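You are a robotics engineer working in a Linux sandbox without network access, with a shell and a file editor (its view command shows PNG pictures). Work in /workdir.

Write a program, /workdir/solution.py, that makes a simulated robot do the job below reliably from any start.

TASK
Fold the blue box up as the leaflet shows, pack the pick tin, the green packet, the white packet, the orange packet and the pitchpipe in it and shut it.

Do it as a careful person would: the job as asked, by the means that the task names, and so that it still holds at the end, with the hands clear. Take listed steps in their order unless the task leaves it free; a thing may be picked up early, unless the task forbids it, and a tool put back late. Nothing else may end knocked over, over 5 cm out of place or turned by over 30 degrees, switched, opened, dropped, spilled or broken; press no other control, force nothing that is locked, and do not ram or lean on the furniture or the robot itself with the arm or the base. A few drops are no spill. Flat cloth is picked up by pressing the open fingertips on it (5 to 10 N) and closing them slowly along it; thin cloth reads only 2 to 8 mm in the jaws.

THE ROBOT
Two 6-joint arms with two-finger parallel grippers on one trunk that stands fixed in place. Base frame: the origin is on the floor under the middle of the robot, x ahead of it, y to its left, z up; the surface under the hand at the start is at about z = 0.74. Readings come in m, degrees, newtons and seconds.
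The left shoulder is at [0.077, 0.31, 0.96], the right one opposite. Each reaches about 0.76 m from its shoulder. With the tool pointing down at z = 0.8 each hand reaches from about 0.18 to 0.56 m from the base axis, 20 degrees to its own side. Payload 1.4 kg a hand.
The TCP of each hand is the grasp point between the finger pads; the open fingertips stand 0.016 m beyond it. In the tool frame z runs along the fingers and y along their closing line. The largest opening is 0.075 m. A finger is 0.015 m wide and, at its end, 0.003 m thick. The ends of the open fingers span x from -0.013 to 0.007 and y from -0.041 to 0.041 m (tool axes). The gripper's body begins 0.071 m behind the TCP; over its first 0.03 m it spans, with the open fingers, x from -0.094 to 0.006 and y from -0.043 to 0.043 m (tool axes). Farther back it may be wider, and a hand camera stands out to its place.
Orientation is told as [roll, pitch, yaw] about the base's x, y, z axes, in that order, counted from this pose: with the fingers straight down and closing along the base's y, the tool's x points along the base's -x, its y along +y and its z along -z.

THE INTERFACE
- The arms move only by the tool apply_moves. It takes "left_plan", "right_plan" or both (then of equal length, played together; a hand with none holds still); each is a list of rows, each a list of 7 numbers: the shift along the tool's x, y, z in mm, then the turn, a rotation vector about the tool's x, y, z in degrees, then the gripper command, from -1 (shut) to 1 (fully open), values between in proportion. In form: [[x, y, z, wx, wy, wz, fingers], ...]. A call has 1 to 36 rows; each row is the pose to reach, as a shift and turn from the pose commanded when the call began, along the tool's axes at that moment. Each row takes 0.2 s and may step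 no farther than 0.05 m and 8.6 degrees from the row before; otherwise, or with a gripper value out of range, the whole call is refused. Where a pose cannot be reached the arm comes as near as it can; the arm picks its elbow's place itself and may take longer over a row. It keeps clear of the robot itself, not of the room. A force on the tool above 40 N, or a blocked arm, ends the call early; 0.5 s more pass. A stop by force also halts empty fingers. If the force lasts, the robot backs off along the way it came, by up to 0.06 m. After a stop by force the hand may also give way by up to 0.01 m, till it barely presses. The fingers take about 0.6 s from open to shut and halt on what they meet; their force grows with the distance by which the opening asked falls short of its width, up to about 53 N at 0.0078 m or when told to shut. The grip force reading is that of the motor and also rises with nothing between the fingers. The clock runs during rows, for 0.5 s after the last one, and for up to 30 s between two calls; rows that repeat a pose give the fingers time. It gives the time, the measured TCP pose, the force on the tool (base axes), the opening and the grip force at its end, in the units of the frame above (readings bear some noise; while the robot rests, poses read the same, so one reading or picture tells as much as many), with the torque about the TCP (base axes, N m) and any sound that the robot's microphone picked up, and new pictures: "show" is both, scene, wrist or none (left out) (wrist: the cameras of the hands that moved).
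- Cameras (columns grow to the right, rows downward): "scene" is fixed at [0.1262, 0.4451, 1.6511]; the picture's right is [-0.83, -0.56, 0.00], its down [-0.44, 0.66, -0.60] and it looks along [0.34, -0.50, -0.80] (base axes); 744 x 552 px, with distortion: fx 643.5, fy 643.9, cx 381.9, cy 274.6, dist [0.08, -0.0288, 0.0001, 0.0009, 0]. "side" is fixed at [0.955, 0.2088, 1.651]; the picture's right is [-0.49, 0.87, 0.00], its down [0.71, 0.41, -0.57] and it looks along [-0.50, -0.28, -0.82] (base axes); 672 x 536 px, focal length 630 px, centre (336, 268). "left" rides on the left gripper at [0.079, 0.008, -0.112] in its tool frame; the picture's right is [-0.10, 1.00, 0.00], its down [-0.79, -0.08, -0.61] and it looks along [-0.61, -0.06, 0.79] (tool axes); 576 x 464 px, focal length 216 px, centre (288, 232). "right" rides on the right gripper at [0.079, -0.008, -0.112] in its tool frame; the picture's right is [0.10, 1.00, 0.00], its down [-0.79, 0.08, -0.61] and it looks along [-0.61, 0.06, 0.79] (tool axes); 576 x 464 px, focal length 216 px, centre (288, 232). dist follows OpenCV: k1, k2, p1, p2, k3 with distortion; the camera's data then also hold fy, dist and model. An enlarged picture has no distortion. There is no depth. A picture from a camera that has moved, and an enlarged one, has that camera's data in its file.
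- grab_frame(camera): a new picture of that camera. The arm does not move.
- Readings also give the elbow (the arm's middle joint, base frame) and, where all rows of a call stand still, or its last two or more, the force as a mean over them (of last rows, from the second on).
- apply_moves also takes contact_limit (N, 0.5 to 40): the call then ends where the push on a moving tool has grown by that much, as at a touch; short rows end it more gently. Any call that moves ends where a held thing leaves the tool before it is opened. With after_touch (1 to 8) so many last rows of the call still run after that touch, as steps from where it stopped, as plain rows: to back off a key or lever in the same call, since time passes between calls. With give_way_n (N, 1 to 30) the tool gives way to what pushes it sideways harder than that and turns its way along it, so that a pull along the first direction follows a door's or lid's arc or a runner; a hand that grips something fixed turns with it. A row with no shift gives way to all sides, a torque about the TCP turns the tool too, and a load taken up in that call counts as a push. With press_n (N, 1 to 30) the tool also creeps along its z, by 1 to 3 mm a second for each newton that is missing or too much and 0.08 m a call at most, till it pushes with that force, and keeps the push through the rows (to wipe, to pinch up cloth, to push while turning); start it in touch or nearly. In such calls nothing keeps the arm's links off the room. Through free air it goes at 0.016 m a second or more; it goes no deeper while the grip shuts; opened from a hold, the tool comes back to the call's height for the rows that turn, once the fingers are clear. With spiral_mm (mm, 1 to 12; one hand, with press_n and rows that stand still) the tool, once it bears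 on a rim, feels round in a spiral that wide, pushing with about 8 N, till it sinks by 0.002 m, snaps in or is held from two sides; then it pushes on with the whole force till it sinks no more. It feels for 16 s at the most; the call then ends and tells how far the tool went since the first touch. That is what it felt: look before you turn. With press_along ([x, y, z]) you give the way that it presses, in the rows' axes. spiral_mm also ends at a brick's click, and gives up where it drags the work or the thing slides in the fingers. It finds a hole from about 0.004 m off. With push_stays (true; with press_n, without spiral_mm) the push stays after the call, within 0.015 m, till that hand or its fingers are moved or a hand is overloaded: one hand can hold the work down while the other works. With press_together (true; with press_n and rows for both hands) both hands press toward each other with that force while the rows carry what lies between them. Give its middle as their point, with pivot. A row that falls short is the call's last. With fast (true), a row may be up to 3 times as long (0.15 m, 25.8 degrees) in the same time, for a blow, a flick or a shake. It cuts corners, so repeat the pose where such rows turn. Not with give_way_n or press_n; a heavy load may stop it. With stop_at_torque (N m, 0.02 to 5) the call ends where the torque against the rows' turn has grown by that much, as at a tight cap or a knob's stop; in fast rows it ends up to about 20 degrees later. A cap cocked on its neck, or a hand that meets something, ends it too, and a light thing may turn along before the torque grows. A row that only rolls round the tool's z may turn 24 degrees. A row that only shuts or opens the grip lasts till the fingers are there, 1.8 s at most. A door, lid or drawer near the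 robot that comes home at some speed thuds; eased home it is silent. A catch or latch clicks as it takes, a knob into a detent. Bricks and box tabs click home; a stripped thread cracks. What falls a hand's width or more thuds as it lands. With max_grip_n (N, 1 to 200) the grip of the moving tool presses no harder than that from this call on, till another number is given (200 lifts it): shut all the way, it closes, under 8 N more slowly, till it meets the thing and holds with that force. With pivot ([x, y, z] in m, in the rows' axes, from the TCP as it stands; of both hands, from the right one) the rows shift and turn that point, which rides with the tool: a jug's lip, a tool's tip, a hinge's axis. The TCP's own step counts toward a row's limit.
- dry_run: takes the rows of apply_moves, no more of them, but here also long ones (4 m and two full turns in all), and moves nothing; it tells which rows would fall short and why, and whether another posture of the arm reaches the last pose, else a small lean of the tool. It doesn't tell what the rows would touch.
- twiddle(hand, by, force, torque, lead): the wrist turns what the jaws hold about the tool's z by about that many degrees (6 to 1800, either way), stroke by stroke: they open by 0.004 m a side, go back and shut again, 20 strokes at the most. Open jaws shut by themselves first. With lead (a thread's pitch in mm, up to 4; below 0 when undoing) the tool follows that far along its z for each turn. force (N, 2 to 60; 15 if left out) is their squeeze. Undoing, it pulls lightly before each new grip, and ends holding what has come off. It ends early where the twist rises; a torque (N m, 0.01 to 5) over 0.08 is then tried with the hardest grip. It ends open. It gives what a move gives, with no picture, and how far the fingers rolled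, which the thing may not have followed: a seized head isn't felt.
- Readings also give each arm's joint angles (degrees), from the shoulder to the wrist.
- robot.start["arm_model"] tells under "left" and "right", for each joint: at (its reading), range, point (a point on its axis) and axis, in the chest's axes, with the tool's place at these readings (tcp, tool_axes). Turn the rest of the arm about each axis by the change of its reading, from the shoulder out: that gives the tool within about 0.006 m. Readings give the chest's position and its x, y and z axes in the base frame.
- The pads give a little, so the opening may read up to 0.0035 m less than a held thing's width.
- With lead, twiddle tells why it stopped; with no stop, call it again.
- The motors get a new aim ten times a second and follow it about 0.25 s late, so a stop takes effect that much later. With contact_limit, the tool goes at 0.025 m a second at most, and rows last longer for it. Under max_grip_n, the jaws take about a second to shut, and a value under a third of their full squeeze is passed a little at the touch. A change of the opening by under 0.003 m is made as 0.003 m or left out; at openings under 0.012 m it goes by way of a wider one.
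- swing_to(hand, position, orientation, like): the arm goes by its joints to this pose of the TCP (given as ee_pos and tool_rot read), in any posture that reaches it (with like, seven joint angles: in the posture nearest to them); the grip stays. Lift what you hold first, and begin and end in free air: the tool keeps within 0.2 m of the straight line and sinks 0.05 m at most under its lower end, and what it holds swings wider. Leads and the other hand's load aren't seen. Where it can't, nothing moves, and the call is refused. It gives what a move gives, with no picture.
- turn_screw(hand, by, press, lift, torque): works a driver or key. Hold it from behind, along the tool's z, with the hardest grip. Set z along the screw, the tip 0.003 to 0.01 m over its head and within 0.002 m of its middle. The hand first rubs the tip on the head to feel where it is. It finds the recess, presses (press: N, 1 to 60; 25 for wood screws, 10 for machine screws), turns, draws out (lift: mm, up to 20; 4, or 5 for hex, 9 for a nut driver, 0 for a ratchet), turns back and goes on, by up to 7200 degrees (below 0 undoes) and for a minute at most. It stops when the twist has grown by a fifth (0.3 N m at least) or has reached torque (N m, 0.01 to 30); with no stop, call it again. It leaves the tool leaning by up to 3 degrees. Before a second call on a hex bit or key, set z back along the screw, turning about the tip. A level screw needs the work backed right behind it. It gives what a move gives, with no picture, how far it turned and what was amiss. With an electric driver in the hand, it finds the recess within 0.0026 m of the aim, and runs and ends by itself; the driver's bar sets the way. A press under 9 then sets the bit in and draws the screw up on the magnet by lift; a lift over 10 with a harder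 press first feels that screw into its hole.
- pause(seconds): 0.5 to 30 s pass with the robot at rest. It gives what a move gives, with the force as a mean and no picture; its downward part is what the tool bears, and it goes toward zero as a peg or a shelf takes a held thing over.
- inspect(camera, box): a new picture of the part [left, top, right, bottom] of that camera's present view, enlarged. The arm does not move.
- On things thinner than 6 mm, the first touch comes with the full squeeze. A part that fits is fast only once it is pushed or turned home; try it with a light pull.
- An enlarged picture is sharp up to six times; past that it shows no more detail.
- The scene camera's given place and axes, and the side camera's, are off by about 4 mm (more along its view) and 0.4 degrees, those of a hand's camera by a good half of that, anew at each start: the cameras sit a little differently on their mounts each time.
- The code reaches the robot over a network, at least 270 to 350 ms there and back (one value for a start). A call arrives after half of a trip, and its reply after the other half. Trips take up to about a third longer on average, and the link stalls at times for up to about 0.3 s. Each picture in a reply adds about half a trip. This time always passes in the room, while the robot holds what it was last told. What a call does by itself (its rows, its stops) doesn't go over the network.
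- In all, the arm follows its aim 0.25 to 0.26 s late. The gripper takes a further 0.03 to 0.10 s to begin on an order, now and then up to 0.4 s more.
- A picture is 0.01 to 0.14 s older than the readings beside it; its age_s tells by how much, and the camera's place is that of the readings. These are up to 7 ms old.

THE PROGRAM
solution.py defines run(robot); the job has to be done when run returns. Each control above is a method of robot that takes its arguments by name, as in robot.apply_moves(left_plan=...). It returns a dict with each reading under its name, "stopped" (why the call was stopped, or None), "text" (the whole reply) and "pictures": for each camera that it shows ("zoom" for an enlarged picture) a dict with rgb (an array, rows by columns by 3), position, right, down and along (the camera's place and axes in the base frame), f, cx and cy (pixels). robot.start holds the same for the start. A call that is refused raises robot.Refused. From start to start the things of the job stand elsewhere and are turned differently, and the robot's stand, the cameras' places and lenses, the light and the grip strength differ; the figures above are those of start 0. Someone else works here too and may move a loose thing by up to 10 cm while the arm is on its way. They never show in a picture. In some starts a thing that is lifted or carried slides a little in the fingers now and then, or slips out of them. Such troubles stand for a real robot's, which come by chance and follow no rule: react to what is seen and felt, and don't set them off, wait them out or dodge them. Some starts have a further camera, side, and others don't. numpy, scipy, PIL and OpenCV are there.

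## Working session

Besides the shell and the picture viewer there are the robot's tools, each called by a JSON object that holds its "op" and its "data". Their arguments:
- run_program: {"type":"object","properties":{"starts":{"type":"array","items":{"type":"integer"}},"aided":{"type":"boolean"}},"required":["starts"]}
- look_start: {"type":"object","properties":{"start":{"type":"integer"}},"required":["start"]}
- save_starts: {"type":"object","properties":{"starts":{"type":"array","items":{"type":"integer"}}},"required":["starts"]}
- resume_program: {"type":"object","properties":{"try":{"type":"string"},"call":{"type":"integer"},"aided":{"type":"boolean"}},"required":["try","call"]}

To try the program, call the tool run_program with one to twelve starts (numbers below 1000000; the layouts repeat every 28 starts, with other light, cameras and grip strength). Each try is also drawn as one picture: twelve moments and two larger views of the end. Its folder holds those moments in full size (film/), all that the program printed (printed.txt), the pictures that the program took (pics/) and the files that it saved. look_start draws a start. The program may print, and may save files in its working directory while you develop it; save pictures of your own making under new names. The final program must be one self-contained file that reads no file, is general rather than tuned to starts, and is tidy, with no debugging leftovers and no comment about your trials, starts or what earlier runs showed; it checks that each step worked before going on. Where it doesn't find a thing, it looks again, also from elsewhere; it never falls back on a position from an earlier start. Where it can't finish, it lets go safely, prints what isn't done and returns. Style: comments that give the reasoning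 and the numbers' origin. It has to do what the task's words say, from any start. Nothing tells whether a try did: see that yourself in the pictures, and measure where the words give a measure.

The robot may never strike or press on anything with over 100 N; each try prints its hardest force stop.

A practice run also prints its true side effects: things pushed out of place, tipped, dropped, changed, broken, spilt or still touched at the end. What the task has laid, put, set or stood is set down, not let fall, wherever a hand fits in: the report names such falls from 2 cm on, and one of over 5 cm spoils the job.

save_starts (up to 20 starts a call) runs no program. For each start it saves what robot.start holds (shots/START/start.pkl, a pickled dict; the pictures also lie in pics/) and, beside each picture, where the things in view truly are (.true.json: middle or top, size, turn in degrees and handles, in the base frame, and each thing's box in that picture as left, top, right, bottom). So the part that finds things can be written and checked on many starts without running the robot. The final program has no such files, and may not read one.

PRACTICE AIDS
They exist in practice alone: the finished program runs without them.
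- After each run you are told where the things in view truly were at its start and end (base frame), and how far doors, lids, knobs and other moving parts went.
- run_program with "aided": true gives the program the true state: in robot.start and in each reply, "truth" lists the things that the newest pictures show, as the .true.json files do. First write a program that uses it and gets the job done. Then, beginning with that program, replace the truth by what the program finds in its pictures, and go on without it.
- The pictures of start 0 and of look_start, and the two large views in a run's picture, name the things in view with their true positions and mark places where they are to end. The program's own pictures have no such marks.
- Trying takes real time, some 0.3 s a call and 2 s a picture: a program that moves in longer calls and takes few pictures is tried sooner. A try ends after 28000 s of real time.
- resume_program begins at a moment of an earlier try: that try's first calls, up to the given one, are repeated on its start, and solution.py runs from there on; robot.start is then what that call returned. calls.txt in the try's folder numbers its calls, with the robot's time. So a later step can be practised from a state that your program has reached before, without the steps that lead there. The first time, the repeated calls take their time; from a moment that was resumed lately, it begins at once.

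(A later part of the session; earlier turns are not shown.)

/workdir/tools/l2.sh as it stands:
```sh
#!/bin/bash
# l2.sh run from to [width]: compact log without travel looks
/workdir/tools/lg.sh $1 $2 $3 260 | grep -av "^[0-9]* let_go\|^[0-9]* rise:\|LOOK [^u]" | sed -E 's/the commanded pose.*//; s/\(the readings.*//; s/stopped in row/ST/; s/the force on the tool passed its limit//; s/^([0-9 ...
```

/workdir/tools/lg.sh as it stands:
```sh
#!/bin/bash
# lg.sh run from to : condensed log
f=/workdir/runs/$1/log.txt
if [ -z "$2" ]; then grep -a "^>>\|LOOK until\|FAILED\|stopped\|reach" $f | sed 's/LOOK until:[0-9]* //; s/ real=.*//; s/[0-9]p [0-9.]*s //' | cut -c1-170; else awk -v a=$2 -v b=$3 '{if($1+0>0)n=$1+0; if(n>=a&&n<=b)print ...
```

{"op": "run_program", "data": {"starts": [0,1,2,3,7,9,12,13], "aided": true}}

```text
start 0: the program ran to its end; ended at 375 s after 230 calls; force stops 0; side effects: none; picture: runs/081_start0/film.png
truly, at the start (base frame, m): blue box middle [0.43, -0.06, 0.741], turned -85.0 degrees; pick tin middle [0.619, 0.153, 0.748], turned -83.0 degrees; blue box inside top [0.432, -0.06, 0.743], turned -85.0 degrees; green packet middle [0.54, 0.152, 0.749], turned 97.0 degrees; white packet middle [0.37, 0.199, 0.748], turned 78.0 degrees; orange packet middle [0.446, -0.323, 0.75], turned 163.0 degrees; pitchpipe middle [0.589, -0.294, 0.748], turned -115.0 degrees; hand brush middle [0.405, 0.385, 0.889], turned -88.0 degrees; blue box right front ear middle [0.344, -0.178, 0.741], turned to -0.0 degrees (shut 90.0, open 0.0); blue box wall top middle [0.309, -0.071, 0.741], turned to -0.0 degrees (shut 90.0, open 0.0); blue box inner wall middle [0.282, -0.074, 0.741], turned to 0.0 degrees (shut 90.0,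 open 0.0); blue box front wall middle [0.336, -0.069, 0.741], turned to -0.0 degrees (shut 90.0, open 0.0); blue box right side middle [0.441, -0.169, 0.741], turned to 0.0 degrees (shut 90.0, open 0.0); sponge middle [0.402, 0.675, 0.866]; blue box left front ear middle [0.323, 0.041, 0.741], turned to -0.0 degrees (shut 90.0, open 0.0); blue box left side middle [0.42, 0.05, 0.741], turned to 0.0 degrees (shut 90.0, open 0.0)
truly, at the end (base frame, m): blue box middle [0.417, -0.078, 0.741], turned -87.0 degrees; pick tin middle [0.619, 0.153, 0.748], turned -83.0 degrees; blue box inside top [0.418, -0.078, 0.743], turned -87.0 degrees; green packet middle [0.54, 0.152, 0.749], turned 97.0 degrees; white packet middle [0.37, 0.199, 0.748], turned 78.0 degrees; orange packet middle [0.446, -0.323, 0.75], turned 163.0 degrees; pitchpipe middle [0.589, -0.294, 0.748], turned -115.0 degrees; blue box left front ear middle [0.315, 0.013, 0.764], turned to -15.4 degrees (shut 90.0, open 0.0); blue box right side middle [0.422, -0.167, 0.765], turned to 84.4 degrees (shut 90.0, open 0.0); blue box right front ear middle [0.326, -0.179, 0.764], turned to -14.6 degrees (shut 90.0, open 0.0); blue box front wall middle [0.321, -0.083, 0.742], turned to 0.0 degrees (shut 90.0, open 0.0); blue box left side middle [0.412, 0.011, 0.765], turned to 84.1 degrees (shut 90.0, open 0.0); blue box wall top middle [0.295, -0.085, 0.742], turned to 0.0 degrees (shut 90.0, open 0.0); blue box right back ear middle [0.516, -0.168, 0.764], turned to -14.6 degrees (shut 90.0, open 0.0); blue box inner wall middle [0.268, -0.086, 0.742], turned to 0.0 degrees (shut 90.0, open 0.0); blue box back wall middle [0.512, -0.073, 0.742], turned to 0.0 degrees (shut 90.0, open 0.0)
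truly, parts that move: blue box right front ear turns from 90 (shut) to 0 (open) degrees: -0 at the start, -34.4 to 0.3 on the way, -14.6 at the end; blue box wall top turns from 90 (shut) to 0 (open) degrees: -0 at the start, -0 to -0 on the way, 0 at the end; blue box inner wall turns from 90 (shut) to 0 (open) degrees: 0 at the start, 0 to 0 on the way, 0 at the end; blue box front wall turns from 90 (shut) to 0 (open) degrees: -0 at the start, -0 to 0.1 on the way, 0 at the end; blue box right side turns from 90 (shut) to 0 (open) degrees: 0 at the start, -0.1 to 148.4 on the way, 84.4 at the end; blue box left front ear turns from 90 (shut) to 0 (open) degrees: -0 at the start, -36.2 to -0 on the way, -15.4 at the end; blue box left side turns from 90 (shut) to 0 (open) degrees: 0 at the start, -0.1 to 148.9 on the way, 84.1 at the end; blue box left back ear turns from 90 (shut) to 0 (open) degrees: 0 at the start, -36.2 to 0.1 on the way, -15.4 at the end
NOT DONE turn_ears: could not fold the left front ear in

start 1: the program ran to its end; ended at 603 s after 364 calls; force stops 0; side effects: none; picture: runs/081_start1/film.png
truly, at the start (base frame, m): blue box middle [0.332, -0.197, 0.741], turned -80.0 degrees; pick tin middle [0.269, 0.066, 0.748], turned 121.0 degrees; blue box inside top [0.334, -0.197, 0.743], turned -80.0 degrees; green packet middle [0.493, 0.144, 0.749], turned -139.0 degrees; white packet middle [0.403, 0.044, 0.748], turned -158.0 degrees; orange packet middle [0.582, -0.375, 0.75], turned -44.0 degrees; pitchpipe middle [0.342, -0.407, 0.748], turned 11.0 degrees; hand brush middle [0.355, 0.335, 0.889], turned -88.0 degrees; blue box right side middle [0.351, -0.306, 0.741], turned to 0.0 degrees (shut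 90.0, open 0.0); blue box front wall middle [0.238, -0.214, 0.741], turned to -0.0 degrees (shut 90.0, open 0.0); blue box right front ear middle [0.255, -0.322, 0.741], turned to -0.0 degrees (shut 90.0, open 0.0); blue box wall top middle [0.212, -0.218, 0.741], turned to -0.0 degrees (shut 90.0, open 0.0); blue box inner wall middle [0.186, -0.223, 0.741], turned to -0.0 degrees (shut 90.0, open 0.0); blue box back wall middle [0.426, -0.181, 0.741], turned to -0.0 degrees (shut 90.0, open 0.0); blue box right back ear middle [0.444, -0.289, 0.741], turned to 0.0 degrees (shut 90.0, open 0.0); sponge middle [0.352, 0.625, 0.866]
truly, at the end (base frame, m): blue box middle [0.445, -0.122, 0.741], turned -87.0 degrees; pick tin middle [0.269, 0.066, 0.748], turned 121.0 degrees; blue box inside top [0.447, -0.122, 0.743], turned -87.0 degrees; green packet middle [0.493, 0.144, 0.749], turned -139.0 degrees; white packet middle [0.36, 0.105, 0.748], turned -155.0 degrees; orange packet middle [0.582, -0.375, 0.75], turned -44.0 degrees; pitchpipe middle [0.342, -0.407, 0.748], turned 11.0 degrees; blue box left side middle [0.441, -0.033, 0.765], turned to 83.7 degrees (shut 90.0, open 0.0); blue box left back ear middle [0.51, -0.056, 0.768], turned to 91.4 degrees (shut 90.0, open 0.0); blue box left front ear middle [0.374, -0.066, 0.768], turned to 89.5 degrees (shut 90.0, open 0.0); blue box inner wall middle [0.369, -0.126, 0.791], turned to 64.8 degrees (shut 90.0, open 0.0); blue box front wall middle [0.359, -0.127, 0.76], turned to 52.1 degrees (shut 90.0, open 0.0); blue box wall top middle [0.346, -0.127, 0.782], turned to 49.7 degrees (shut 90.0, open 0.0); blue box back wall middle [0.541, -0.117, 0.742], turned to 0.1 degrees (shut 90.0, open 0.0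); blue box right front ear middle [0.379, -0.185, 0.768], turned to 86.9 degrees (shut 90.0, open 0.0); blue box right back ear middle [0.517, -0.181, 0.767], turned to 90.3 degrees (shut 90.0, open 0.0)
truly, parts that move: blue box right side turns from 90 (shut) to 0 (open) degrees: 0 at the start, -0.1 to 146.8 on the way, 84.4 at the end; blue box front wall turns from 90 (shut) to 0 (open) degrees: -0 at the start, -0 to 90.5 on the way, 52.1 at the end; blue box right front ear turns from 90 (shut) to 0 (open) degrees: -0 at the start, -27.9 to 157.2 on the way, 86.9 at the end; blue box wall top turns from 90 (shut) to 0 (open) degrees: -0 at the start, -0 to 92.7 on the way, 49.7 at the end; blue box inner wall turns from 90 (shut) to 0 (open) degrees: -0 at the start, -0 to 111.3 on the way, 64.8 at the end; blue box back wall turns from 90 (shut) to 0 (open) degrees: -0 at the start, -0.1 to 3.7 on the way, 0.1 at the end; blue box right back ear turns from 90 (shut) to 0 (open) degrees: 0 at the start, -27.9 to 160.6 on the way, 90.3 at the end; blue box left front ear turns from 90 (shut) to 0 (open) degrees: -0 at the start, -29.5 to 162.7 on the way, 89.5 at the end
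NOT DONE build_front: could not lock the front wall

start 2: the program ran to its end; ended at 442 s after 263 calls; force stops 0; side effects: none; picture: runs/081_start2/film.png
truly, at the start (base frame, m): blue box middle [0.457, -0.178, 0.741], turned -120.0 degrees; pick tin middle [0.551, -0.007, 0.748], turned -179.0 degrees; blue box inside top [0.458, -0.179, 0.743], turned -120.0 degrees; green packet middle [0.338, 0.058, 0.749], turned 90.0 degrees; white packet middle [0.659, 0.038, 0.748], turned -165.0 degrees; orange packet middle [0.352, -0.345, 0.75], turned -32.0 degrees; pitchpipe middle [0.517, -0.411, 0.748], turned 57.0 degrees; blue box right front ear middle [0.317, -0.224, 0.741], turned to -0.0 degrees (shut 90.0, open 0.0); blue box right side middle [0.401, -0.273, 0.741], turned to 0.0 degrees (shut 90.0, open 0.0); blue box front wall middle [0.375, -0.13, 0.741], turned to -0.0 degrees (shut 90.0, open 0.0); blue box wall top middle [0.352, -0.116, 0.741], turned to -0.0 degrees (shut 90.0, open 0.0); blue box right back ear middle [0.483, -0.321, 0.741], turned to 0.0 degrees (shut 90.0, open 0.0); blue box inner wall middle [0.329, -0.103, 0.741], turned to 0.0 degrees (shut 90.0, open 0.0); blue box left front ear middle [0.429, -0.034, 0.741], turned to -0.0 degrees (shut 90.0, open 0.0); blue box back wall middle [0.539, -0.227, 0.741], turned to -0.0 degrees (shut 90.0, open 0.0); hand brush middle [0.455, 0.335, 0.889], turned -88.0 degrees
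truly, at the end (base frame, m): blue box middle [0.422, -0.117, 0.742], turned -91.0 degrees; pick tin middle [0.515, 0.115, 0.748], turned 180.0 degrees; blue box inside top [0.423, -0.117, 0.743], turned -91.0 degrees; green packet middle [0.361, 0.088, 0.749], turned 89.0 degrees; white packet middle [0.66, 0.078, 0.748], turned -164.0 degrees; orange packet middle [0.352, -0.345, 0.75], turned -32.0 degrees; pitchpipe middle [0.517, -0.411, 0.748], turned 57.0 degrees; blue box inner wall middle [0.335, -0.116, 0.802], turned to 23.8 degrees (shut 90.0, open 0.0); blue box wall top middle [0.32, -0.116, 0.78], turned to 54.5 degrees (shut 90.0, open 0.0); blue box right front ear middle [0.351, -0.176, 0.768], turned to 87.1 degrees (shut 90.0, open 0.0); blue box left side middle [0.423, -0.029, 0.765], turned to 85.6 degrees (shut 90.0, open 0.0); blue box left back ear middle [0.491, -0.057, 0.767], turned to 90.6 degrees (shut 90.0, open 0.0); blue box front wall middle [0.335, -0.116, 0.759], turned to 49.1 degrees (shut 90.0, open 0.0); blue box left front ear middle [0.354, -0.057, 0.767], turned to 88.7 degrees (shut 90.0, open 0.0); blue box right side middle [0.42, -0.206, 0.765], turned to 84.6 degrees (shut 90.0, open 0.0); blue box back wall middle [0.517, -0.119, 0.742], turned to -0.0 degrees (shut 90.0, open 0.0)
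truly, parts that move: blue box right front ear turns from 90 (shut) to 0 (open) degrees: -0 at the start, -33.5 to 153.8 on the way, 87.1 at the end; blue box right side turns from 90 (shut) to 0 (open) degrees: 0 at the start, 0 to 148.1 on the way, 84.6 at the end; blue box front wall turns from 90 (shut) to 0 (open) degrees: -0 at the start, -0 to 88.3 on the way, 49.1 at the end; blue box wall top turns from 90 (shut) to 0 (open) degrees: -0 at the start, -0 to 96.7 on the way, 54.5 at the end; blue box right back ear turns from 90 (shut) to 0 (open) degrees: 0 at the start, -33.4 to 161.3 on the way, 91.5 at the end; blue box inner wall turns from 90 (shut) to 0 (open) degrees: 0 at the start, 0 to 48 on the way, 23.8 at the end; blue box left front ear turns from 90 (shut) to 0 (open) degrees: -0 at the start, -41.1 to 160.7 on the way, 88.7 at the end; blue box back wall turns from 90 (shut) to 0 (open) degrees: -0 at the start, -0.2 to 3.8 on the way, -0 at the end
NOT DONE build_front: out of reach

start 3: the program ran to its end; ended at 397 s after 213 calls; force stops 0; side effects: none; picture: runs/081_start3/film.png
truly, at the start (base frame, m): blue box middle [0.419, -0.076, 0.741], turned -116.0 degrees; pick tin middle [0.4, 0.208, 0.748], turned 67.0 degrees; blue box inside top [0.421, -0.077, 0.743], turned -116.0 degrees; green packet middle [0.492, 0.149, 0.749], turned 34.0 degrees; white packet middle [0.61, 0.073, 0.748], turned 21.0 degrees; orange packet middle [0.384, -0.336, 0.75], turned 118.0 degrees; pitchpipe middle [0.737, -0.28, 0.748], turned 22.0 degrees; blue box right side middle [0.37, -0.175, 0.741], turned to 0.0 degrees (shut 90.0, open 0.0); hand brush middle [0.455, 0.385, 0.889], turned -88.0 degrees;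 blue box right front ear middle [0.283, -0.131, 0.741], turned to -0.0 degrees (shut 90.0, open 0.0); blue box right back ear middle [0.455, -0.217, 0.741], turned to 0.0 degrees (shut 90.0, open 0.0); blue box front wall middle [0.334, -0.034, 0.741], turned to -0.0 degrees (shut 90.0, open 0.0); blue box wall top middle [0.31, -0.022, 0.741], turned to -0.0 degrees (shut 90.0, open 0.0); blue box back wall middle [0.505, -0.119, 0.741], turned to -0.0 degrees (shut 90.0, open 0.0); blue box inner wall middle [0.286, -0.01, 0.741], turned to -0.0 degrees (shut 90.0, open 0.0); blue box right lid wing middle [0.544, -0.249, 0.741], turned to 0.0 degrees (shut 90.0, open 0.0)
truly, at the end (base frame, m): blue box middle [0.436, -0.093, 0.741], turned -90.0 degrees; pick tin middle [0.4, 0.208, 0.748], turned 67.0 degrees; blue box inside top [0.438, -0.093, 0.743], turned -90.0 degrees; green packet middle [0.492, 0.149, 0.749], turned 34.0 degrees; white packet middle [0.63, 0.114, 0.748], turned 23.0 degrees; orange packet middle [0.384, -0.336, 0.75], turned 118.0 degrees; pitchpipe middle [0.737, -0.28, 0.748], turned 22.0 degrees; blue box left side middle [0.437, -0.005, 0.765], turned to 86.9 degrees (shut 90.0, open 0.0); blue box left back ear middle [0.504, -0.032, 0.766], turned to 92.4 degrees (shut 90.0, open 0.0); blue box inner wall middle [0.36, -0.093, 0.791], turned to 61.9 degrees (shut 90.0, open 0.0); blue box left front ear middle [0.368, -0.034, 0.767], turned to 89.2 degrees (shut 90.0, open 0.0); blue box wall top middle [0.337, -0.093, 0.782], turned to 50.6 degrees (shut 90.0, open 0.0); blue box right front ear middle [0.367, -0.153, 0.768], turned to 87.1 degrees (shut 90.0, open 0.0); blue box front wall middle [0.35, -0.093, 0.76], turned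 to 52.1 degrees (shut 90.0, open 0.0); blue box back wall middle [0.532, -0.093, 0.742], turned to 0.0 degrees (shut 90.0, open 0.0); blue box right side middle [0.436, -0.182, 0.765], turned to 84.7 degrees (shut 90.0, open 0.0)
truly, parts that move: blue box right side turns from 90 (shut) to 0 (open) degrees: 0 at the start, 0 to 147.8 on the way, 84.7 at the end; blue box right front ear turns from 90 (shut) to 0 (open) degrees: -0 at the start, -31.9 to 158.6 on the way, 87.1 at the end; blue box right back ear turns from 90 (shut) to 0 (open) degrees: 0 at the start, -31.8 to 161.1 on the way, 91.2 at the end; blue box front wall turns from 90 (shut) to 0 (open) degrees: -0 at the start, -0 to 90.5 on the way, 52.1 at the end; blue box wall top turns from 90 (shut) to 0 (open) degrees: -0 at the start, -0 to 96.1 on the way, 50.6 at the end; blue box back wall turns from 90 (shut) to 0 (open) degrees: -0 at the start, -0.1 to 3.5 on the way, 0 at the end; blue box inner wall turns from 90 (shut) to 0 (open) degrees: -0 at the start, -0 to 110.3 on the way, 61.9 at the end; blue box right lid wing turns from 90 (shut) to 0 (open) degrees: 0 at the start, 0 to 0.1 on the way, 0.1 at the end
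NOT DONE build_front: out of reach

start 7: the program ran to its end; ended at 1019 s after 623 calls; force stops 0; side effects: none; picture: runs/081_start7/film.png
truly, at the start (base frame, m): blue box middle [0.404, -0.213, 0.741], turned -75.0 degrees; pick tin middle [0.314, -0.007, 0.748], turned -144.0 degrees; blue box inside top [0.406, -0.213, 0.743], turned -75.0 degrees; green packet middle [0.399, -0.02, 0.749], turned -178.0 degrees; white packet middle [0.511, 0.042, 0.748], turned -38.0 degrees; orange packet middle [0.371, -0.473, 0.75], turned -128.0 degrees; pitchpipe middle [0.546, -0.388, 0.748], turned -28.0 degrees; hand brush middle [0.405, 0.285, 0.889], turned -88.0 degrees; blue box right front ear middle [0.339, -0.345, 0.741], turned to -0.0 degrees (shut 90.0, open 0.0); blue box inner wall middle [0.261, -0.252, 0.741], turned to -0.0 degrees (shut 90.0, open 0.0); blue box wall top middle [0.286, -0.245, 0.741], turned to -0.0 degrees (shut 90.0, open 0.0); blue box front wall middle [0.312, -0.238, 0.741], turned to -0.0 degrees (shut 90.0, open 0.0); sponge middle [0.402, 0.575, 0.866]; blue box right side middle [0.433, -0.32, 0.741], turned to 0.0 degrees (shut 90.0, open 0.0); sanding block middle [0.485, 0.575, 0.865], turned -84.0 degrees; maple blank middle [0.574, 0.47, 0.862], turned -90.0 degrees
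truly, at the end (base frame, m): blue box middle [0.348, -0.133, 0.741], turned -99.0 degrees; pick tin middle [0.401, -0.102, 0.751], turned -97.0 degrees; blue box inside top [0.349, -0.134, 0.743], turned -99.0 degrees; green packet middle [0.336, -0.081, 0.752], turned 174.0 degrees; white packet middle [0.325, -0.127, 0.751], turned -9.0 degrees; orange packet middle [0.313, -0.176, 0.753], turned 171.0 degrees; pitchpipe middle [0.373, -0.177, 0.751], turned -36.0 degrees; blue box wall top middle [0.28, -0.123, 0.789], turned to 83.8 degrees (shut 90.0, open 0.0); blue box right back ear middle [0.406, -0.203, 0.765], turned to 88.7 degrees (shut 90.0, open 0.0); blue box left back ear middle [0.427, -0.085, 0.765], turned to 83.8 degrees (shut 90.0, open 0.0); blue box right side middle [0.335, -0.219, 0.765], turned to 89.4 degrees (shut 90.0, open 0.0); blue box inner wall middle [0.284, -0.124, 0.766], turned to 95.3 degrees (shut 90.0, open 0.0); blue box left side middle [0.36, -0.048, 0.765], turned to 90.4 degrees (shut 90.0, open 0.0); blue box back wall middle [0.441, -0.147, 0.748], turned to 16.7 degrees (shut 90.0, open 0.0); blue box front wall middle [0.276, -0.123, 0.765], turned to 89.4 degrees (shut 90.0, open 0.0); blue box right lid wing middle [0.512, -0.241, 0.792], turned to 91.6 degrees (shut 90.0, open 0.0)
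truly, parts that move: blue box right front ear turns from 90 (shut) to 0 (open) degrees: -0 at the start, -34.7 to 156.5 on the way, 89.6 at the end; blue box inner wall turns from 90 (shut) to 0 (open) degrees: -0 at the start, -0 to 111.1 on the way, 95.3 at the end; blue box wall top turns from 90 (shut) to 0 (open) degrees: -0 at the start, -0 to 96.5 on the way, 83.8 at the end; blue box front wall turns from 90 (shut) to 0 (open) degrees: -0 at the start, -0 to 90.5 on the way, 89.4 at the end; blue box right side turns from 90 (shut) to 0 (open) degrees: 0 at the start, 0 to 148.5 on the way, 89.4 at the end; blue box left side turns from 90 (shut) to 0 (open) degrees: 0 at the start, -0.1 to 147.3 on the way, 90.4 at the end; blue box left front ear turns from 90 (shut) to 0 (open) degrees: -0 at the start, -30 to 157.6 on the way, 89.6 at the end; blue box left back ear turns from 90 (shut) to 0 (open) degrees: 0 at the start, -30 to 163.5 on the way, 83.8 at the end
NOT DONE pack: could not pack all five things

start 9: the program ran to its end; ended at 626 s after 361 calls; force stops 0; side effects: none; picture: runs/081_start9/film.png
truly, at the start (base frame, m): blue box middle [0.388, -0.119, 0.741], turned -107.0 degrees; pick tin middle [0.601, 0.138, 0.748], turned 115.0 degrees; blue box inside top [0.39, -0.119, 0.743], turned -107.0 degrees; green packet middle [0.31, 0.117, 0.749], turned 75.0 degrees; white packet middle [0.408, 0.072, 0.748], turned 3.0 degrees; orange packet middle [0.278, -0.396, 0.75], turned 168.0 degrees; pitchpipe middle [0.369, -0.325, 0.748], turned 62.0 degrees; hand brush middle [0.355, 0.335, 0.889], turned -88.0 degrees; blue box right side middle [0.355, -0.224, 0.741], turned to 0.0 degrees (shut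 90.0, open 0.0); blue box right front ear middle [0.262, -0.195, 0.741], turned to -0.0 degrees (shut 90.0, open 0.0); blue box right back ear middle [0.446, -0.252, 0.741], turned to 0.0 degrees (shut 90.0, open 0.0); sponge middle [0.352, 0.625, 0.866]; blue box front wall middle [0.297, -0.09, 0.741], turned to -0.0 degrees (shut 90.0, open 0.0); blue box wall top middle [0.271, -0.082, 0.741], turned to -0.0 degrees (shut 90.0, open 0.0); blue box inner wall middle [0.246, -0.074, 0.741], turned to 0.0 degrees (shut 90.0, open 0.0); blue box back wall middle [0.479, -0.147, 0.741], turned to -0.0 degrees (shut 90.0, open 0.0)
truly, at the end (base frame, m): blue box middle [0.446, -0.112, 0.741], turned -88.0 degrees; pick tin middle [0.601, 0.138, 0.748], turned 115.0 degrees; blue box inside top [0.448, -0.112, 0.743], turned -88.0 degrees; green packet middle [0.31, 0.117, 0.749], turned 75.0 degrees; white packet middle [0.405, 0.134, 0.748], turned 1.0 degrees; orange packet middle [0.278, -0.396, 0.75], turned 168.0 degrees; pitchpipe middle [0.369, -0.325, 0.748], turned 62.0 degrees; blue box left side middle [0.443, -0.024, 0.765], turned to 84.3 degrees (shut 90.0, open 0.0); blue box left back ear middle [0.511, -0.047, 0.767], turned to 92.2 degrees (shut 90.0, open 0.0); blue box left front ear middle [0.375, -0.055, 0.768], turned to 89.5 degrees (shut 90.0, open 0.0); blue box inner wall middle [0.37, -0.115, 0.79], turned to 65.6 degrees (shut 90.0, open 0.0); blue box wall top middle [0.346, -0.116, 0.782], turned to 49.7 degrees (shut 90.0, open 0.0); blue box right front ear middle [0.379, -0.175, 0.768], turned to 87.0 degrees (shut 90.0, open 0.0); blue box front wall middle [0.36, -0.116, 0.76], turned to 52.2 degrees (shut 90.0, open 0.0);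 blue box back wall middle [0.541, -0.109, 0.742], turned to 0.1 degrees (shut 90.0, open 0.0); blue box right side middle [0.45, -0.201, 0.765], turned to 84.9 degrees (shut 90.0, open 0.0)
truly, parts that move: blue box right side turns from 90 (shut) to 0 (open) degrees: 0 at the start, 0 to 146.9 on the way, 84.9 at the end; blue box right front ear turns from 90 (shut) to 0 (open) degrees: -0 at the start, -28.3 to 158.7 on the way, 87 at the end; blue box right back ear turns from 90 (shut) to 0 (open) degrees: 0 at the start, -28.2 to 159.6 on the way, 90.2 at the end; blue box front wall turns from 90 (shut) to 0 (open) degrees: -0 at the start, -0.1 to 90.5 on the way, 52.2 at the end; blue box wall top turns from 90 (shut) to 0 (open) degrees: -0 at the start, -0 to 93 on the way, 49.7 at the end; blue box inner wall turns from 90 (shut) to 0 (open) degrees: 0 at the start, 0 to 111.5 on the way, 65.6 at the end; blue box back wall turns from 90 (shut) to 0 (open) degrees: -0 at the start, -0.1 to 3.5 on the way, 0.1 at the end; blue box left front ear turns from 90 (shut) to 0 (open) degrees: -0 at the start, -35.2 to 160.3 on the way, 89.5 at the end
NOT DONE build_front: could not lock the front wall

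start 12: the program crashed; ended at 692 s after 444 calls; force stops 0; side effects: none; picture: runs/081_start12/film.png
truly, at the start (base frame, m): blue box middle [0.497, -0.065, 0.741], turned 103.0 degrees; pick tin middle [0.325, 0.131, 0.748], turned -163.0 degrees; blue box inside top [0.495, -0.065, 0.743], turned 103.0 degrees; green packet middle [0.389, 0.194, 0.749], turned 178.0 degrees; white packet middle [0.561, 0.166, 0.748], turned 45.0 degrees; orange packet middle [0.541, -0.273, 0.75], turned 169.0 degrees; pitchpipe middle [0.301, -0.283, 0.748], turned -106.0 degrees; hand brush middle [0.405, 0.385, 0.889], turned -88.0 degrees; sponge middle [0.402, 0.675, 0.866]; blue box left lid wing middle [0.336, -0.204, 0.741], turned to 0.0 degrees (shut 90.0, open 0.0); blue box left back ear middle [0.429, -0.193, 0.741], turned to 0.0 degrees (shut 90.0, open 0.0); blue box lid middle [0.316, -0.106, 0.741], turned to 0.0 degrees (shut 90.0, open 0.0); sanding block middle [0.485, 0.675, 0.865], turned -84.0 degrees; blue box back wall middle [0.404, -0.086, 0.741], turned to -0.0 degrees (shut 90.0, open 0.0); blue box lid flap middle [0.233, -0.125, 0.741], turned to -0.0 degrees (shut 90.0, open 0.0); maple blank middle [0.574, 0.57, 0.862], turned -90.0 degrees
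truly, at the end (base frame, m): blue box middle [0.479, -0.076, 0.741], turned -80.0 degrees; pick tin middle [0.623, 0.178, 0.748], turned -148.0 degrees; blue box inside top [0.481, -0.075, 0.743], turned -80.0 degrees; green packet middle [0.389, 0.194, 0.749], turned 178.0 degrees; white packet middle [0.556, 0.205, 0.748], turned 43.0 degrees; orange packet middle [0.616, -0.351, 0.75], turned 169.0 degrees; pitchpipe middle [0.325, -0.357, 0.748], turned -106.0 degrees; blue box left side middle [0.464, 0.011, 0.765], turned to 85.5 degrees (shut 90.0, open 0.0); blue box inner wall middle [0.392, -0.091, 0.8], turned to 65.0 degrees (shut 90.0, open 0.0); blue box right front ear middle [0.422, -0.146, 0.768], turned to 89.7 degrees (shut 90.0, open 0.0); blue box wall top middle [0.377, -0.093, 0.781], turned to 20.6 degrees (shut 90.0, open 0.0); blue box left back ear middle [0.535, -0.003, 0.767], turned to 92.0 degrees (shut 90.0, open 0.0); blue box left front ear middle [0.401, -0.029, 0.767], turned to 89.1 degrees (shut 90.0, open 0.0); blue box front wall middle [0.393, -0.09, 0.76], turned to 49.5 degrees (shut 90.0, open 0.0); blue box right side middle [0.494, -0.163, 0.765], turned to 84.0 degrees (shut 90.0, open 0.0); blue box back wall middle [0.573, -0.06, 0.741], turned to 0.0 degrees (shut 90.0, open 0.0)
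truly, parts that move: blue box left lid wing turns from 90 (shut) to 0 (open) degrees: 0 at the start, 0 to 0.5 on the way, 0.5 at the end; blue box left back ear turns from 90 (shut) to 0 (open) degrees: 0 at the start, -41.8 to 163.6 on the way, 92 at the end; blue box lid turns from 90 (shut) to 0 (open) degrees: 0 at the start, 0 to 0.3 on the way, 0 at the end; blue box back wall turns from 90 (shut) to 0 (open) degrees: -0 at the start, -0.3 to 3.5 on the way, 0 at the end; blue box lid flap turns from 90 (shut) to 0 (open) degrees: -0 at the start, -0 to -0 on the way, -0 at the end; blue box left side turns from 90 (shut) to 0 (open) degrees: 0 at the start, -0.1 to 150.3 on the way, 85.5 at the end; blue box right lid wing turns from 90 (shut) to 0 (open) degrees: 0 at the start, 0 to 0.1 on the way, 0.1 at the end; blue box right back ear turns from 90 (shut) to 0 (open) degrees: 0 at the start, -28.6 to 160.3 on the way, 90.1 at the end
.outside(90, 36, -8, 45), self.outside(90, 27, 0, 36)])
            ^^^^^^^^^^^^^^^^^^^^^^^^^^^^^^^^^^^^^^^^^^^^^^^^^^^^^^^^^^^^^^
  File "solution.py", line 1076, in go
    self.hands.go(self.box.frame if frame is None else frame, ways, step, turn, dwell, grip, holding)
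    ~~~~~~~~~~~~~^^^^^^^^^^^^^^^^^^^^^^^^^^^^^^^^^^^^^^^^^^^^^^^^^^^^^^^^^^^^^^^^^^^^^^^^^^^^^^^^^^^^
  File "solution.py", line 971, in go
    self.play({h: r + [r[-1]] * round(dwell / 0.2) for h, r in rows.items()}, grip, holding)
    ~~~~~~~~~^^^^^^^^^^^^^^^^^^^^^^^^^^^^^^^^^^^^^^^^^^^^^^^^^^^^^^^^^^^^^^^^^^^^^^^^^^^^^^^
  File "solution.py", line 1021, in play
    raise Trouble(stop or 'out of reach')
<run_path>.Trouble: out of reach

During handling of the above exception, another exception occurred:

Traceback (most recent call last):
  File "solution.py", line 2078, in run
    try: step()
         ~~~~^^
  File "solution.py", line 1643, in build_front
    self.until('lock the front wall', lambda: rolled() and self.hands.clicks > 0,
    ~~~~~~~~~~^^^^^^^^^^^^^^^^^^^^^^^^^^^^^^^^^^^^^^^^^^^^^^^^^^^^^^^^^^^^^^^^^^^
  File "solution.py", line 1119, in until
    self.let_go()
    ~~~~~~~~~~~^^
  File "solution.py", line 1107, in let_go
    self.hands.rise(TABLE + 0.2)
    ~~~~~~~~~~~~~~~^^^^^^^^^^^^^
  File "solution.py", line 983, in rise
    self.play(rows)
    ~~~~~~~~~^^^^^^
  File "solution.py", line 1021, in play
    raise Trouble(stop or 'out of reach')
<run_path>.Trouble: out of reach

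During handling of the above exception, another exception occurred:

Traceback (most recent call last):
  File "solution.py", line 2079, in run
    except Trouble as e: res=f'NOT DONE {step.__name__}: {e}'; say(res); J.let_go(); break
                                                                         ~~~~~~~~^^
  File "solution.py", line 1107, in let_go
    self.hands.rise(TABLE + 0.2)
    ~~~~~~~~~~~~~~~^^^^^^^^^^^^^
  File "solution.py", line 983, in rise
    self.play(rows)
    ~~~~~~~~~^^^^^^
  File "solution.py", line 1021, in play
    raise Trouble(stop or 'out of reach')
<run_path>.Trouble: out of reach

start 13: the program crashed; ended at 856 s after 474 calls; force stops 0; side effects: none; picture: runs/081_start13/film.png
truly, at the start (base frame, m): blue box middle [0.414, -0.221, 0.741], turned -102.0 degrees; pick tin middle [0.296, 0.082, 0.748], turned -151.0 degrees; blue box inside top [0.415, -0.221, 0.743], turned -102.0 degrees; green packet middle [0.434, 0.068, 0.749], turned -38.0 degrees; white packet middle [0.564, 0.088, 0.748], turned -156.0 degrees; orange packet middle [0.305, -0.413, 0.75], turned 160.0 degrees; pitchpipe middle [0.421, -0.441, 0.748], turned 162.0 degrees; hand brush middle [0.405, 0.285, 0.889], turned -88.0 degrees; blue box right side middle [0.391, -0.328, 0.741], turned to 0.0 degrees (shut 90.0, open 0.0); blue box right front ear middle [0.296, -0.308, 0.741], turned to -0.0 degrees (shut 90.0, open 0.0); sponge middle [0.402, 0.575, 0.866]; blue box right back ear middle [0.483, -0.348, 0.741], turned to 0.0 degrees (shut 90.0, open 0.0); blue box front wall middle [0.321, -0.201, 0.741], turned to -0.0 degrees (shut 90.0, open 0.0); sanding block middle [0.485, 0.575, 0.865], turned -84.0 degrees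; blue box wall top middle [0.294, -0.195, 0.741], turned to -0.0 degrees (shut 90.0, open 0.0); blue box back wall middle [0.507, -0.241, 0.741], turned to -0.0 degrees (shut 90.0, open 0.0)
truly, at the end (base frame, m): blue box middle [0.329, -0.137, 0.741], turned -97.0 degrees; pick tin middle [0.377, -0.105, 0.751], turned -97.0 degrees; blue box inside top [0.331, -0.137, 0.743], turned -97.0 degrees; green packet middle [0.315, -0.084, 0.752], turned -7.0 degrees; white packet middle [0.308, -0.134, 0.751], turned 173.0 degrees; orange packet middle [0.305, -0.413, 0.75], turned 160.0 degrees; pitchpipe middle [0.421, -0.441, 0.748], turned 162.0 degrees; blue box wall top middle [0.261, -0.128, 0.789], turned to 84.2 degrees (shut 90.0, open 0.0); blue box inner wall middle [0.265, -0.129, 0.766], turned to 94.9 degrees (shut 90.0, open 0.0); blue box front wall middle [0.258, -0.128, 0.765], turned to 89.4 degrees (shut 90.0, open 0.0); blue box left front ear middle [0.268, -0.071, 0.766], turned to 89.6 degrees (shut 90.0, open 0.0); blue box right front ear middle [0.254, -0.185, 0.765], turned to 89.6 degrees (shut 90.0, open 0.0); blue box left side middle [0.34, -0.051, 0.765], turned to 89.1 degrees (shut 90.0, open 0.0); blue box right side middle [0.318, -0.223, 0.765], turned to 89.9 degrees (shut 90.0, open 0.0); blue box left back ear middle [0.404, -0.085, 0.765], turned to 89.7 degrees (shut 90.0, open 0.0); blue box right back ear middle [0.389, -0.205, 0.765], turned to 90.2 degrees (shut 90.0, open 0.0)
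truly, parts that move: blue box right side turns from 90 (shut) to 0 (open) degrees: 0 at the start, -0.1 to 147.4 on the way, 89.9 at the end; blue box right front ear turns from 90 (shut) to 0 (open) degrees: -0 at the start, -30.3 to 157.3 on the way, 89.6 at the end; blue box right back ear turns from 90 (shut) to 0 (open) degrees: 0 at the start, -30.3 to 160.7 on the way, 90.2 at the end; blue box front wall turns from 90 (shut) to 0 (open) degrees: -0 at the start, -0 to 90.5 on the way, 89.4 at the end; blue box wall top turns from 90 (shut) to 0 (open) degrees: -0 at the start, -0 to 96.5 on the way, 84.2 at the end; blue box back wall turns from 90 (shut) to 0 (open) degrees: -0 at the start, -0.1 to 86.1 on the way, 15.2 at the end; blue box right lid wing turns from 90 (shut) to 0 (open) degrees: 0 at the start, 0 to 159.3 on the way, 90.2 at the end; blue box left front ear turns from 90 (shut) to 0 (open) degrees: -0 at the start, -33 to 161.1 on the way, 89.6 at the end
  File "solution.py", line 1324, in carry
    self.go(frame=end, step=12, dwell=0.2, holding=True, **{hand: [held.shifted(0, 0, 8), held.pressing(2)]})
    ~~~~~~~^^^^^^^^^^^^^^^^^^^^^^^^^^^^^^^^^^^^^^^^^^^^^^^^^^^^^^^^^^^^^^^^^^^^^^^^^^^^^^^^^^^^^^^^^^^^^^^^^^
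  File "solution.py", line 1076, in go
    self.hands.go(self.box.frame if frame is None else frame, ways, step, turn, dwell, grip, holding)
    ~~~~~~~~~~~~~^^^^^^^^^^^^^^^^^^^^^^^^^^^^^^^^^^^^^^^^^^^^^^^^^^^^^^^^^^^^^^^^^^^^^^^^^^^^^^^^^^^^
  File "solution.py", line 971, in go
    self.play({h: r + [r[-1]] * round(dwell / 0.2) for h, r in rows.items()}, grip, holding)
    ~~~~~~~~~^^^^^^^^^^^^^^^^^^^^^^^^^^^^^^^^^^^^^^^^^^^^^^^^^^^^^^^^^^^^^^^^^^^^^^^^^^^^^^^
  File "solution.py", line 1021, in play
    raise Trouble(stop or 'out of reach')
<run_path>.Trouble: out of reach

During handling of the above exception, another exception occurred:

Traceback (most recent call last):
  File "solution.py", line 2078, in run
    try: step()
         ~~~~^^
  File "solution.py", line 1820, in pack
    self.until('pack all five things', lambda: len(self.packed) == len(THINGS), self.pack_next, tries=20)
    ~~~~~~~~~~^^^^^^^^^^^^^^^^^^^^^^^^^^^^^^^^^^^^^^^^^^^^^^^^^^^^^^^^^^^^^^^^^^^^^^^^^^^^^^^^^^^^^^^^^^^
  File "solution.py", line 1119, in until
    self.let_go()
    ~~~~~~~~~~~^^
  File "solution.py", line 1107, in let_go
    self.hands.rise(TABLE + 0.2)
    ~~~~~~~~~~~~~~~^^^^^^^^^^^^^
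  File "solution.py", line 983, in rise
    self.play(rows)
    ~~~~~~~~~^^^^^^
  File "solution.py", line 1021, in play
    raise Trouble(stop or 'out of reach')
<run_path>.Trouble: out of reach

During handling of the above exception, another exception occurred:

Traceback (most recent call last):
  File "solution.py", line 2079, in run
    except Trouble as e: res=f'NOT DONE {step.__name__}: {e}'; say(res); J.let_go(); break
                                                                         ~~~~~~~~^^
  File "solution.py", line 1107, in let_go
    self.hands.rise(TABLE + 0.2)
    ~~~~~~~~~~~~~~~^^^^^^^^^^^^^
  File "solution.py", line 983, in rise
    self.play(rows)
    ~~~~~~~~~^^^^^^
  File "solution.py", line 1021, in play
    raise Trouble(stop or 'out of reach')
<run_path>.Trouble: out of reach
```

```bash
cd /workdir; for i in 1 3; do echo "== $i"; n=$(tools/lg.sh 081_start$i 1 999 200 | grep -a "END turn_ears" | sed -E 's/.*call ([0-9]+).*/\1/'); tools/l2.sh 081_start$i $n $((n+62)) 165; done
```

```text
== 1
207 L 888/831 e(-3,-1)-0.1 s(-3,-6)-1 rs:84(84) rbe:93(91)
>> END turn_ears call 207 t=336
208:1660 l(7,94,69)w34F(5,-6,-1) r(-176,-45,100)w0F(-1,0,3) box(-3,-1,2)-0/0 
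213:1662 l(6,91,15)w34F(0,0,3) box(-3,-1,2)-0/0 
214:1663 l(6,86,4)w2F(5,-2,6) r(-176,-45,100)w0F(0,-1,1) box(-4,1,1)-0/0 ls:89 
215:1706 l(8,86,9)w2F(-5,5,2) r(-186,-44,5)w0F(1,0,2) box(-2,-1,7)-0/4 back:4 
216:1707 r(-173,-46,5)w0F(2,2,-3) box(-1,-1,6)1/4 
217:1708 l(6,85,2)w2F(3,-2,15) r(-171,-47,7)w0F(-1,-1,-1) box(-0,-1,2)1/1 inner:2 top:3 front:6 back:0 
218:1709 l(6,85,2)w2F(1,0,15) r(-126,-47,74)w0F(-2,1,-2) box(-0,-1,2)1/0 inner:8 top:9 front:47 
219:1712 l(6,85,2)w2F(1,0,15) r(-59,-46,22)w30F(-1,-1,6) box(-0,-1,1)1/0 inner:55 top:89 front:88 rs:89 lfe:90 
220:1718 l(6,85,2)w2F(1,0,17) r(-59,-45,11)w29F(-1,-1,3) box(-0,-1,1)1/0 inner:64 top:93 
221:1720 l(8,84,4)w2F(-1,2,4) r(-60,-44,10)w25F(4,1,1) box(-0,-1,1)1/0 inner:81 top:81 ST 3 (right hand): the held thing left the tool; 
222:1720 l(7,85,1)w2F(2,-2,18) r(-61,-45,9)w22F(-1,1,8) box(-0,-1,1)1/0 top:82 
223:1720 l(8,84,4)w2F(-4,2,4) r(-63,-45,9)w12F(0,2,2) box(1,-1,1)1/0 rfe:91 inner:109 front:90 top:69 ST 3 (right hand): the held thing left the tool; 
224:1720 l(7,85,2)w2F(4,-1,16) r(-63,-43,8)w20F(2,0,1) box(1,-1,1)1/0 inner:95 front:89 top:75 
225:1720 l(7,85,2)w2F(4,-2,16) r(-64,-43,9)w15F(2,0,0) box(1,-1,1)1/0 inner:104 front:90 top:69 lfe:91 
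226:1722 l(7,85,2)w2F(2,0,15) r(-66,-45,10)w9F(2,2,-4) box(1,-1,2)1/0 inner:111 
227:1723 r(-67,-45,7)w9F(-1,-1,21) box(1,-1,1)1/0 
228:1724 l(7,85,2)w2F(2,-1,16) r(-67,-45,3)w20F(3,1,13) box(1,-1,1)1/0 inner:105 lfe:90 
229:1725 r(-69,-54,78)w40F(2,2,-2) box(1,-1,1)1/0 
230:1674 l(6,88,69)w30F(1,1,-2) r(-68,-54,78)w40F(1,1,-2) box(-0,-4,1)1/0 ls:84 rfe:88 inner:64 top:50 front:52 rs:84 
234 L 848/782 e(-4,-0)-0.8 s(-14,-10)1 front:52(52) inner:65(64) ls:83(84) rs:84(84)
235:1660 l(4,97,65)w34F(7,-5,-1) box(-4,-0,1)-1/0 
236:1660 r(-176,-43,100)w0F(2,2,0) box(-4,-0,1)-1/0 
241:1662 l(5,91,14)w34F(1,0,2) box(-4,-0,1)-1/0 
242:1663 l(5,85,3)w2F(-4,3,6) r(-176,-44,100)w0F(2,2,0) box(-3,-0,2)-1/0 ls:90 
243:1670 l(4,86,2)w2F(4,-3,17) r(-79,-45,40)w66F(0,1,2) box(-3,-0,2)0/0 
244:1671 l(5,86,1)w2F(-2,3,17) r(-56,-45,40)w41F(-4,-1,1) box(-3,-0,1)0/0 front:84 right hand out of reach, approached as far as the arm can: row 10 (row 10: the arm
>> Could not lock the front wall (out of reach); looking again.
251 L 882/832 e(-4,0)-0.6 s(-3,-8)5 front:51(52) inner:60(62) ls:85(85) rs:84(84)
252:1660 l(2,95,65)w34F(4,-4,0) box(-4,0,2)-1/0 
253:1660 r(-172,-48,99)w0F(3,2,0) box(-4,0,2)-1/0 
258:1662 l(4,90,14)w34F(0,1,2) box(-4,-0,2)-1/0 
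259:1663 l(4,85,3)w2F(2,-1,6) r(-172,-49,99)w0F(2,1,-1) box(-4,0,1)-1/0 ls:89 
260:1670 l(4,86,1)w2F(4,-3,16) r(-74,-47,42)w66F(-2,0,2) box(-4,0,2)-1/0 
261:1671 l(4,85,1)w2F(3,-3,17) r(-56,-47,30)w36F(-6,-1,4) box(-3,0,1)-1/0 rfe:91 inner:74 top:56 front:89 rs:86 lfe:90 
262:1718 l(4,85,1)w2F(3,-2,15) r(-61,-46,15)w27F(-6,-1,4) box(-3,0,1)-1/0 inner:87 top:70 rs:88 right hand out of reach, approached as far as the arm can: row 6 (row
>> Could not lock the front wall (out of reach); looking again.
269 L 819/728 e(-4,0)-0.7 s(4,-10)2 front:52(52) inner:63(64) ls:85(84) rs:84(88)
== 3
174 L 579/423 e(-2,-2)-0.2 s(1,-9)-2 rs:85(85) rbe:93(92)
>> END turn_ears call 174 t=316
175:1660 l(3,90,66)w34F(6,-4,0) r(-176,-45,102)w0F(-1,1,2) box(-2,-2,1)-0/0 
179:1662 l(3,89,16)w34F(-2,2,2) box(-2,-2,1)-0/0 
180:1663 l(5,86,4)w2F(-4,3,5) r(-175,-46,102)w0F(-1,-1,1) box(-1,-2,2)-0/0 ls:89 
181:1706 l(6,87,9)w2F(-7,4,1) r(-186,-45,6)w0F(0,-1,1) box(-1,-2,6)-0/4 back:4 
182:1707 r(-172,-46,8)w0F(1,1,0) box(2,-2,6)-0/3 
183:1708 l(6,87,3)w2F(0,4,16) r(-169,-48,9)w0F(-3,-1,0) box(3,-2,3)1/1 inner:2 top:3 front:6 back:0 
184:1709 l(6,87,3)w2F(0,3,16) r(-127,-48,73)w0F(-4,-1,0) box(3,-2,1)1/0 inner:9 top:10 front:44 
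185:1712 l(7,87,3)w2F(1,0,15) r(-58,-44,22)w30F(-1,-2,4) box(3,-2,1)1/0 inner:49 top:96 front:88 rs:90 
186:1718 l(7,87,3)w2F(1,-1,16) r(-59,-45,9)w27F(-3,-2,7) box(2,-2,1)-0/0 inner:63 
187:1720 l(7,87,3)w2F(0,0,16) r(-59,-45,10)w25F(1,1,7) box(2,-2,1)-0/0 inner:67 top:92 
188:1720 l(8,86,5)w2F(0,1,3) r(-61,-45,9)w18F(0,1,1) box(3,-2,1)1/0 inner:94 front:90 top:75 rs:88 ST 3 (right hand): the held thing left the tool; 
189:1720 l(6,87,2)w2F(-4,1,18) r(-62,-45,9)w18F(1,-1,3) box(3,-2,1)1/0 
190:1720 l(6,87,2)w2F(-2,1,19) r(-63,-44,9)w17F(3,2,2) box(3,-2,1)1/0 inner:99 top:72 
191:1722 l(6,87,2)w2F(0,1,18) r(-66,-44,10)w9F(1,1,-3) box(3,-2,2)1/0 inner:110 top:70 
192:1723 r(-66,-46,8)w9F(0,0,23) box(3,-2,1)1/0 
193:1724 l(6,87,2)w2F(-2,0,18) r(-68,-47,4)w20F(0,0,11) box(3,-2,1)1/0 inner:109 
194:1725 r(-69,-55,79)w40F(2,1,-2) box(3,-2,1)1/0 
195:1674 l(4,90,68)w30F(-4,2,-1) r(-69,-55,79)w40F(1,1,-1) box(2,-4,1)1/0 ls:87 rfe:88 inner:64 top:51 front:52 rs:85 
198 L 604/420 e(-2,-1)-0.1 s(-10,-11)-1 front:52(52) inner:63(64) ls:86(87) rs:85(85)
199:1660 l(2,94,64)w34F(4,-3,-1) box(-2,-1,1)-0/0 
200:1660 r(-175,-45,102)w0F(-1,-1,0) box(-2,-1,1)-0/0 
204:1662 l(3,90,13)w34F(2,-1,0) box(-3,-2,1)-0/0 
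205:1663 l(4,87,4)w2F(-4,2,10) r(-176,-47,102)w0F(-1,1,1) box(-2,-1,1)-0/0 ls:89 
206:1670 l(3,87,2)w2F(3,-1,19) r(-79,-46,41)w66F(-1,0,2) box(-2,-1,2)-0/0 
207:1671 l(3,87,2)w2F(2,-1,19) r(-57,-46,35)w36F(-4,-2,2) box(-2,-1,1)-0/0 inner:70 top:57 front:86 right hand out of reach, approached as far as the arm can: row 11
>> Could not lock the front wall (out of reach); looking again.
>> NOT DONE build_front: out of reach
```

```bash
cd /workdir && grep -ah "out of reach" runs/081_start*/calls.txt | head -3 | cut -c1-420; ls runs/081_start1; sed -n 1,12p tools/lg.sh; grep -a "out of reach" runs/081_start*/log.txt | grep -av ">>" | sed -E 's/.*start([0-9]+).log.txt:/\1 /; s/box\(.*(left|right) hand out/\1 out/' | cut -c1-150 | head -40
```

```text
calls.txt
film
film.png
log.txt
look017.pkl
look022.pkl
look029.pkl
look040.pkl
look045.pkl
look055.pkl
look060.pkl
look070.pkl
look075.pkl
look085.pkl
look089.pkl
look093.pkl
look102.pkl
look107.pkl
look116.pkl
look120.pkl
look129.pkl
look134.pkl
look143.pkl
look148.pkl
look158.pkl
look163.pkl
look175.pkl
look180.pkl
look190.pkl
look195.pkl
look207.pkl
look212.pkl
look234.pkl
look240.pkl
look251.pkl
look257.pkl
look269.pkl
look275.pkl
look292.pkl
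look298.pkl
look315.pkl
look321.pkl
look338.pkl
look343.pkl
look360.pkl
pics
printed.txt
solution.py
state_143_221.70.pkl
state_207_336.00.pkl
state_25_37.20.pkl
state_89_106.80.pkl
#!/bin/bash
# lg.sh run from to : condensed log
f=/workdir/runs/$1/log.txt
if [ -z "$2" ]; then grep -a "^>>\|LOOK until\|FAILED\|stopped\|reach" $f | sed 's/LOOK until:[0-9]* //; s/ real=.*//; s/[0-9]p [0-9.]*s //' | cut -c1-170; else awk -v a=$2 -v b=$3 '{if($1+0>0)n=$1+0; if(n>=a&&n<=b)print}' $f | cut -c1-${4:-170}; fi
1 244 roll_front:1671 l(5,86,1)w2F(-2,3,17) r(-56,-45,40)w41F(-4,-1,1) right out of reach, approached as far as the arm can: row 10 (row 10: the arm w
1 262 lock_front:1718 l(4,85,1)w2F(3,-2,15) r(-61,-46,15)w27F(-6,-1,4) right out of reach, approached as far as the arm can: row 6 (row 6: the arm wou
12 328 lock_front:1718 l(7,86,2)w2F(0,0,16) r(-61,-45,21)w20F(1,0,5) right out of reach, approached as far as the arm can: row 2 (row 2: the arm would
12 360 roll_front:1671 l(4,86,2)w2F(2,-1,16) r(-66,-46,33)w48F(-5,-3,3) right out of reach, approached as far as the arm can: row 11 (row 11: the arm 
12 378 roll_front:1671 l(5,87,2)w2F(0,0,16) r(-61,-46,37)w47F(-4,-2,2) right out of reach, approached as far as the arm can: row 11 (row 11: the arm w
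12 395 roll_front:1671 l(4,87,2)w2F(-3,2,15) r(-56,-46,37)w46F(-5,-2,1) right out of reach, approached as far as the arm can: row 11 (row 11: the arm 
12 422 roll_front:1671 l(5,86,2)w2F(2,-1,18) r(-61,-45,36)w48F(-4,-3,3) right out of reach, approached as far as the arm can: row 11 (row 11: the arm 
12 438 roll_front:1671 l(5,85,2)w2F(-2,2,16) r(-57,-45,34)w47F(-6,-3,3) right out of reach, approached as far as the arm can: row 11 (row 11: the arm 
12 441 rise:983 l(7,88,5)w18F(1,1,2) r(-51,-47,45)w63F(-1,1,-3) left out of reach, approached as far as the arm can: row 1 (row 1: the arm would meet 
12 444 rise:983 l(10,83,21)w34F(-7,6,1) r(-47,-45,69)w75F(1,1,-3) right out of reach, approached as far as the arm can: row 2 (row 2: the arm would me
13 229 turn_ear:1627 l(-36,30,-0)w0F(1,4,24) r(-92,-58,18)w0F(3,1,-3) right out of reach, approached as far as the arm can: row 9 (row 9: the arm woul
13 341 roll_tray:1742 left out of reach, approached as far as the arm can: row 8 (row 8: the arm would meet the other
13 344 rise:983 left out of reach, approached as far as the arm can: row 2 (row 2: the arm would meet the other
13 350 roll_tray:1742 l(46,62,89)w75F(0,1,-2) left out of reach, approached as far as the arm can: row 1 (row 1: the arm would meet the other
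13 468 carry:1324 l(-23,1,38)w25F(2,-3,4) left out of reach, approached as far as the arm can: row 4 (row 4: the arm would meet the robot
13 471 rise:983 l(-22,-1,100)w41F(1,1,-2) left out of reach, approached as far as the arm can: row 5 (row 5: the arm would meet the other
13 474 rise:983 l(-24,2,101)w57F(-1,1,-1) left out of reach, approached as far as the arm can: row 1 (row 1: the arm would meet the other
2 256 lift_front:1712 l(6,86,3)w2F(-1,1,16) r(-60,-43,25)w30F(-1,-1,5) right out of reach, approached as far as the arm can: row 26 (row 26: the arm w
2 259 rise:983 l(9,85,45)w18F(-1,1,-1) r(-73,-45,72)w46F(0,0,-1) right out of reach, approached as far as the arm can: row 4 (row 4: the arm would mee
3 207 roll_front:1671 l(3,87,2)w2F(2,-1,19) r(-57,-46,35)w36F(-4,-2,2) right out of reach, approached as far as the arm can: row 11 (row 11: the arm w
3 210 rise:983 l(4,91,13)w18F(7,-4,-2) r(-55,-46,58)w52F(0,1,-3) right out of reach, approached as far as the arm can: row 2 (row 2: the arm would mee
```

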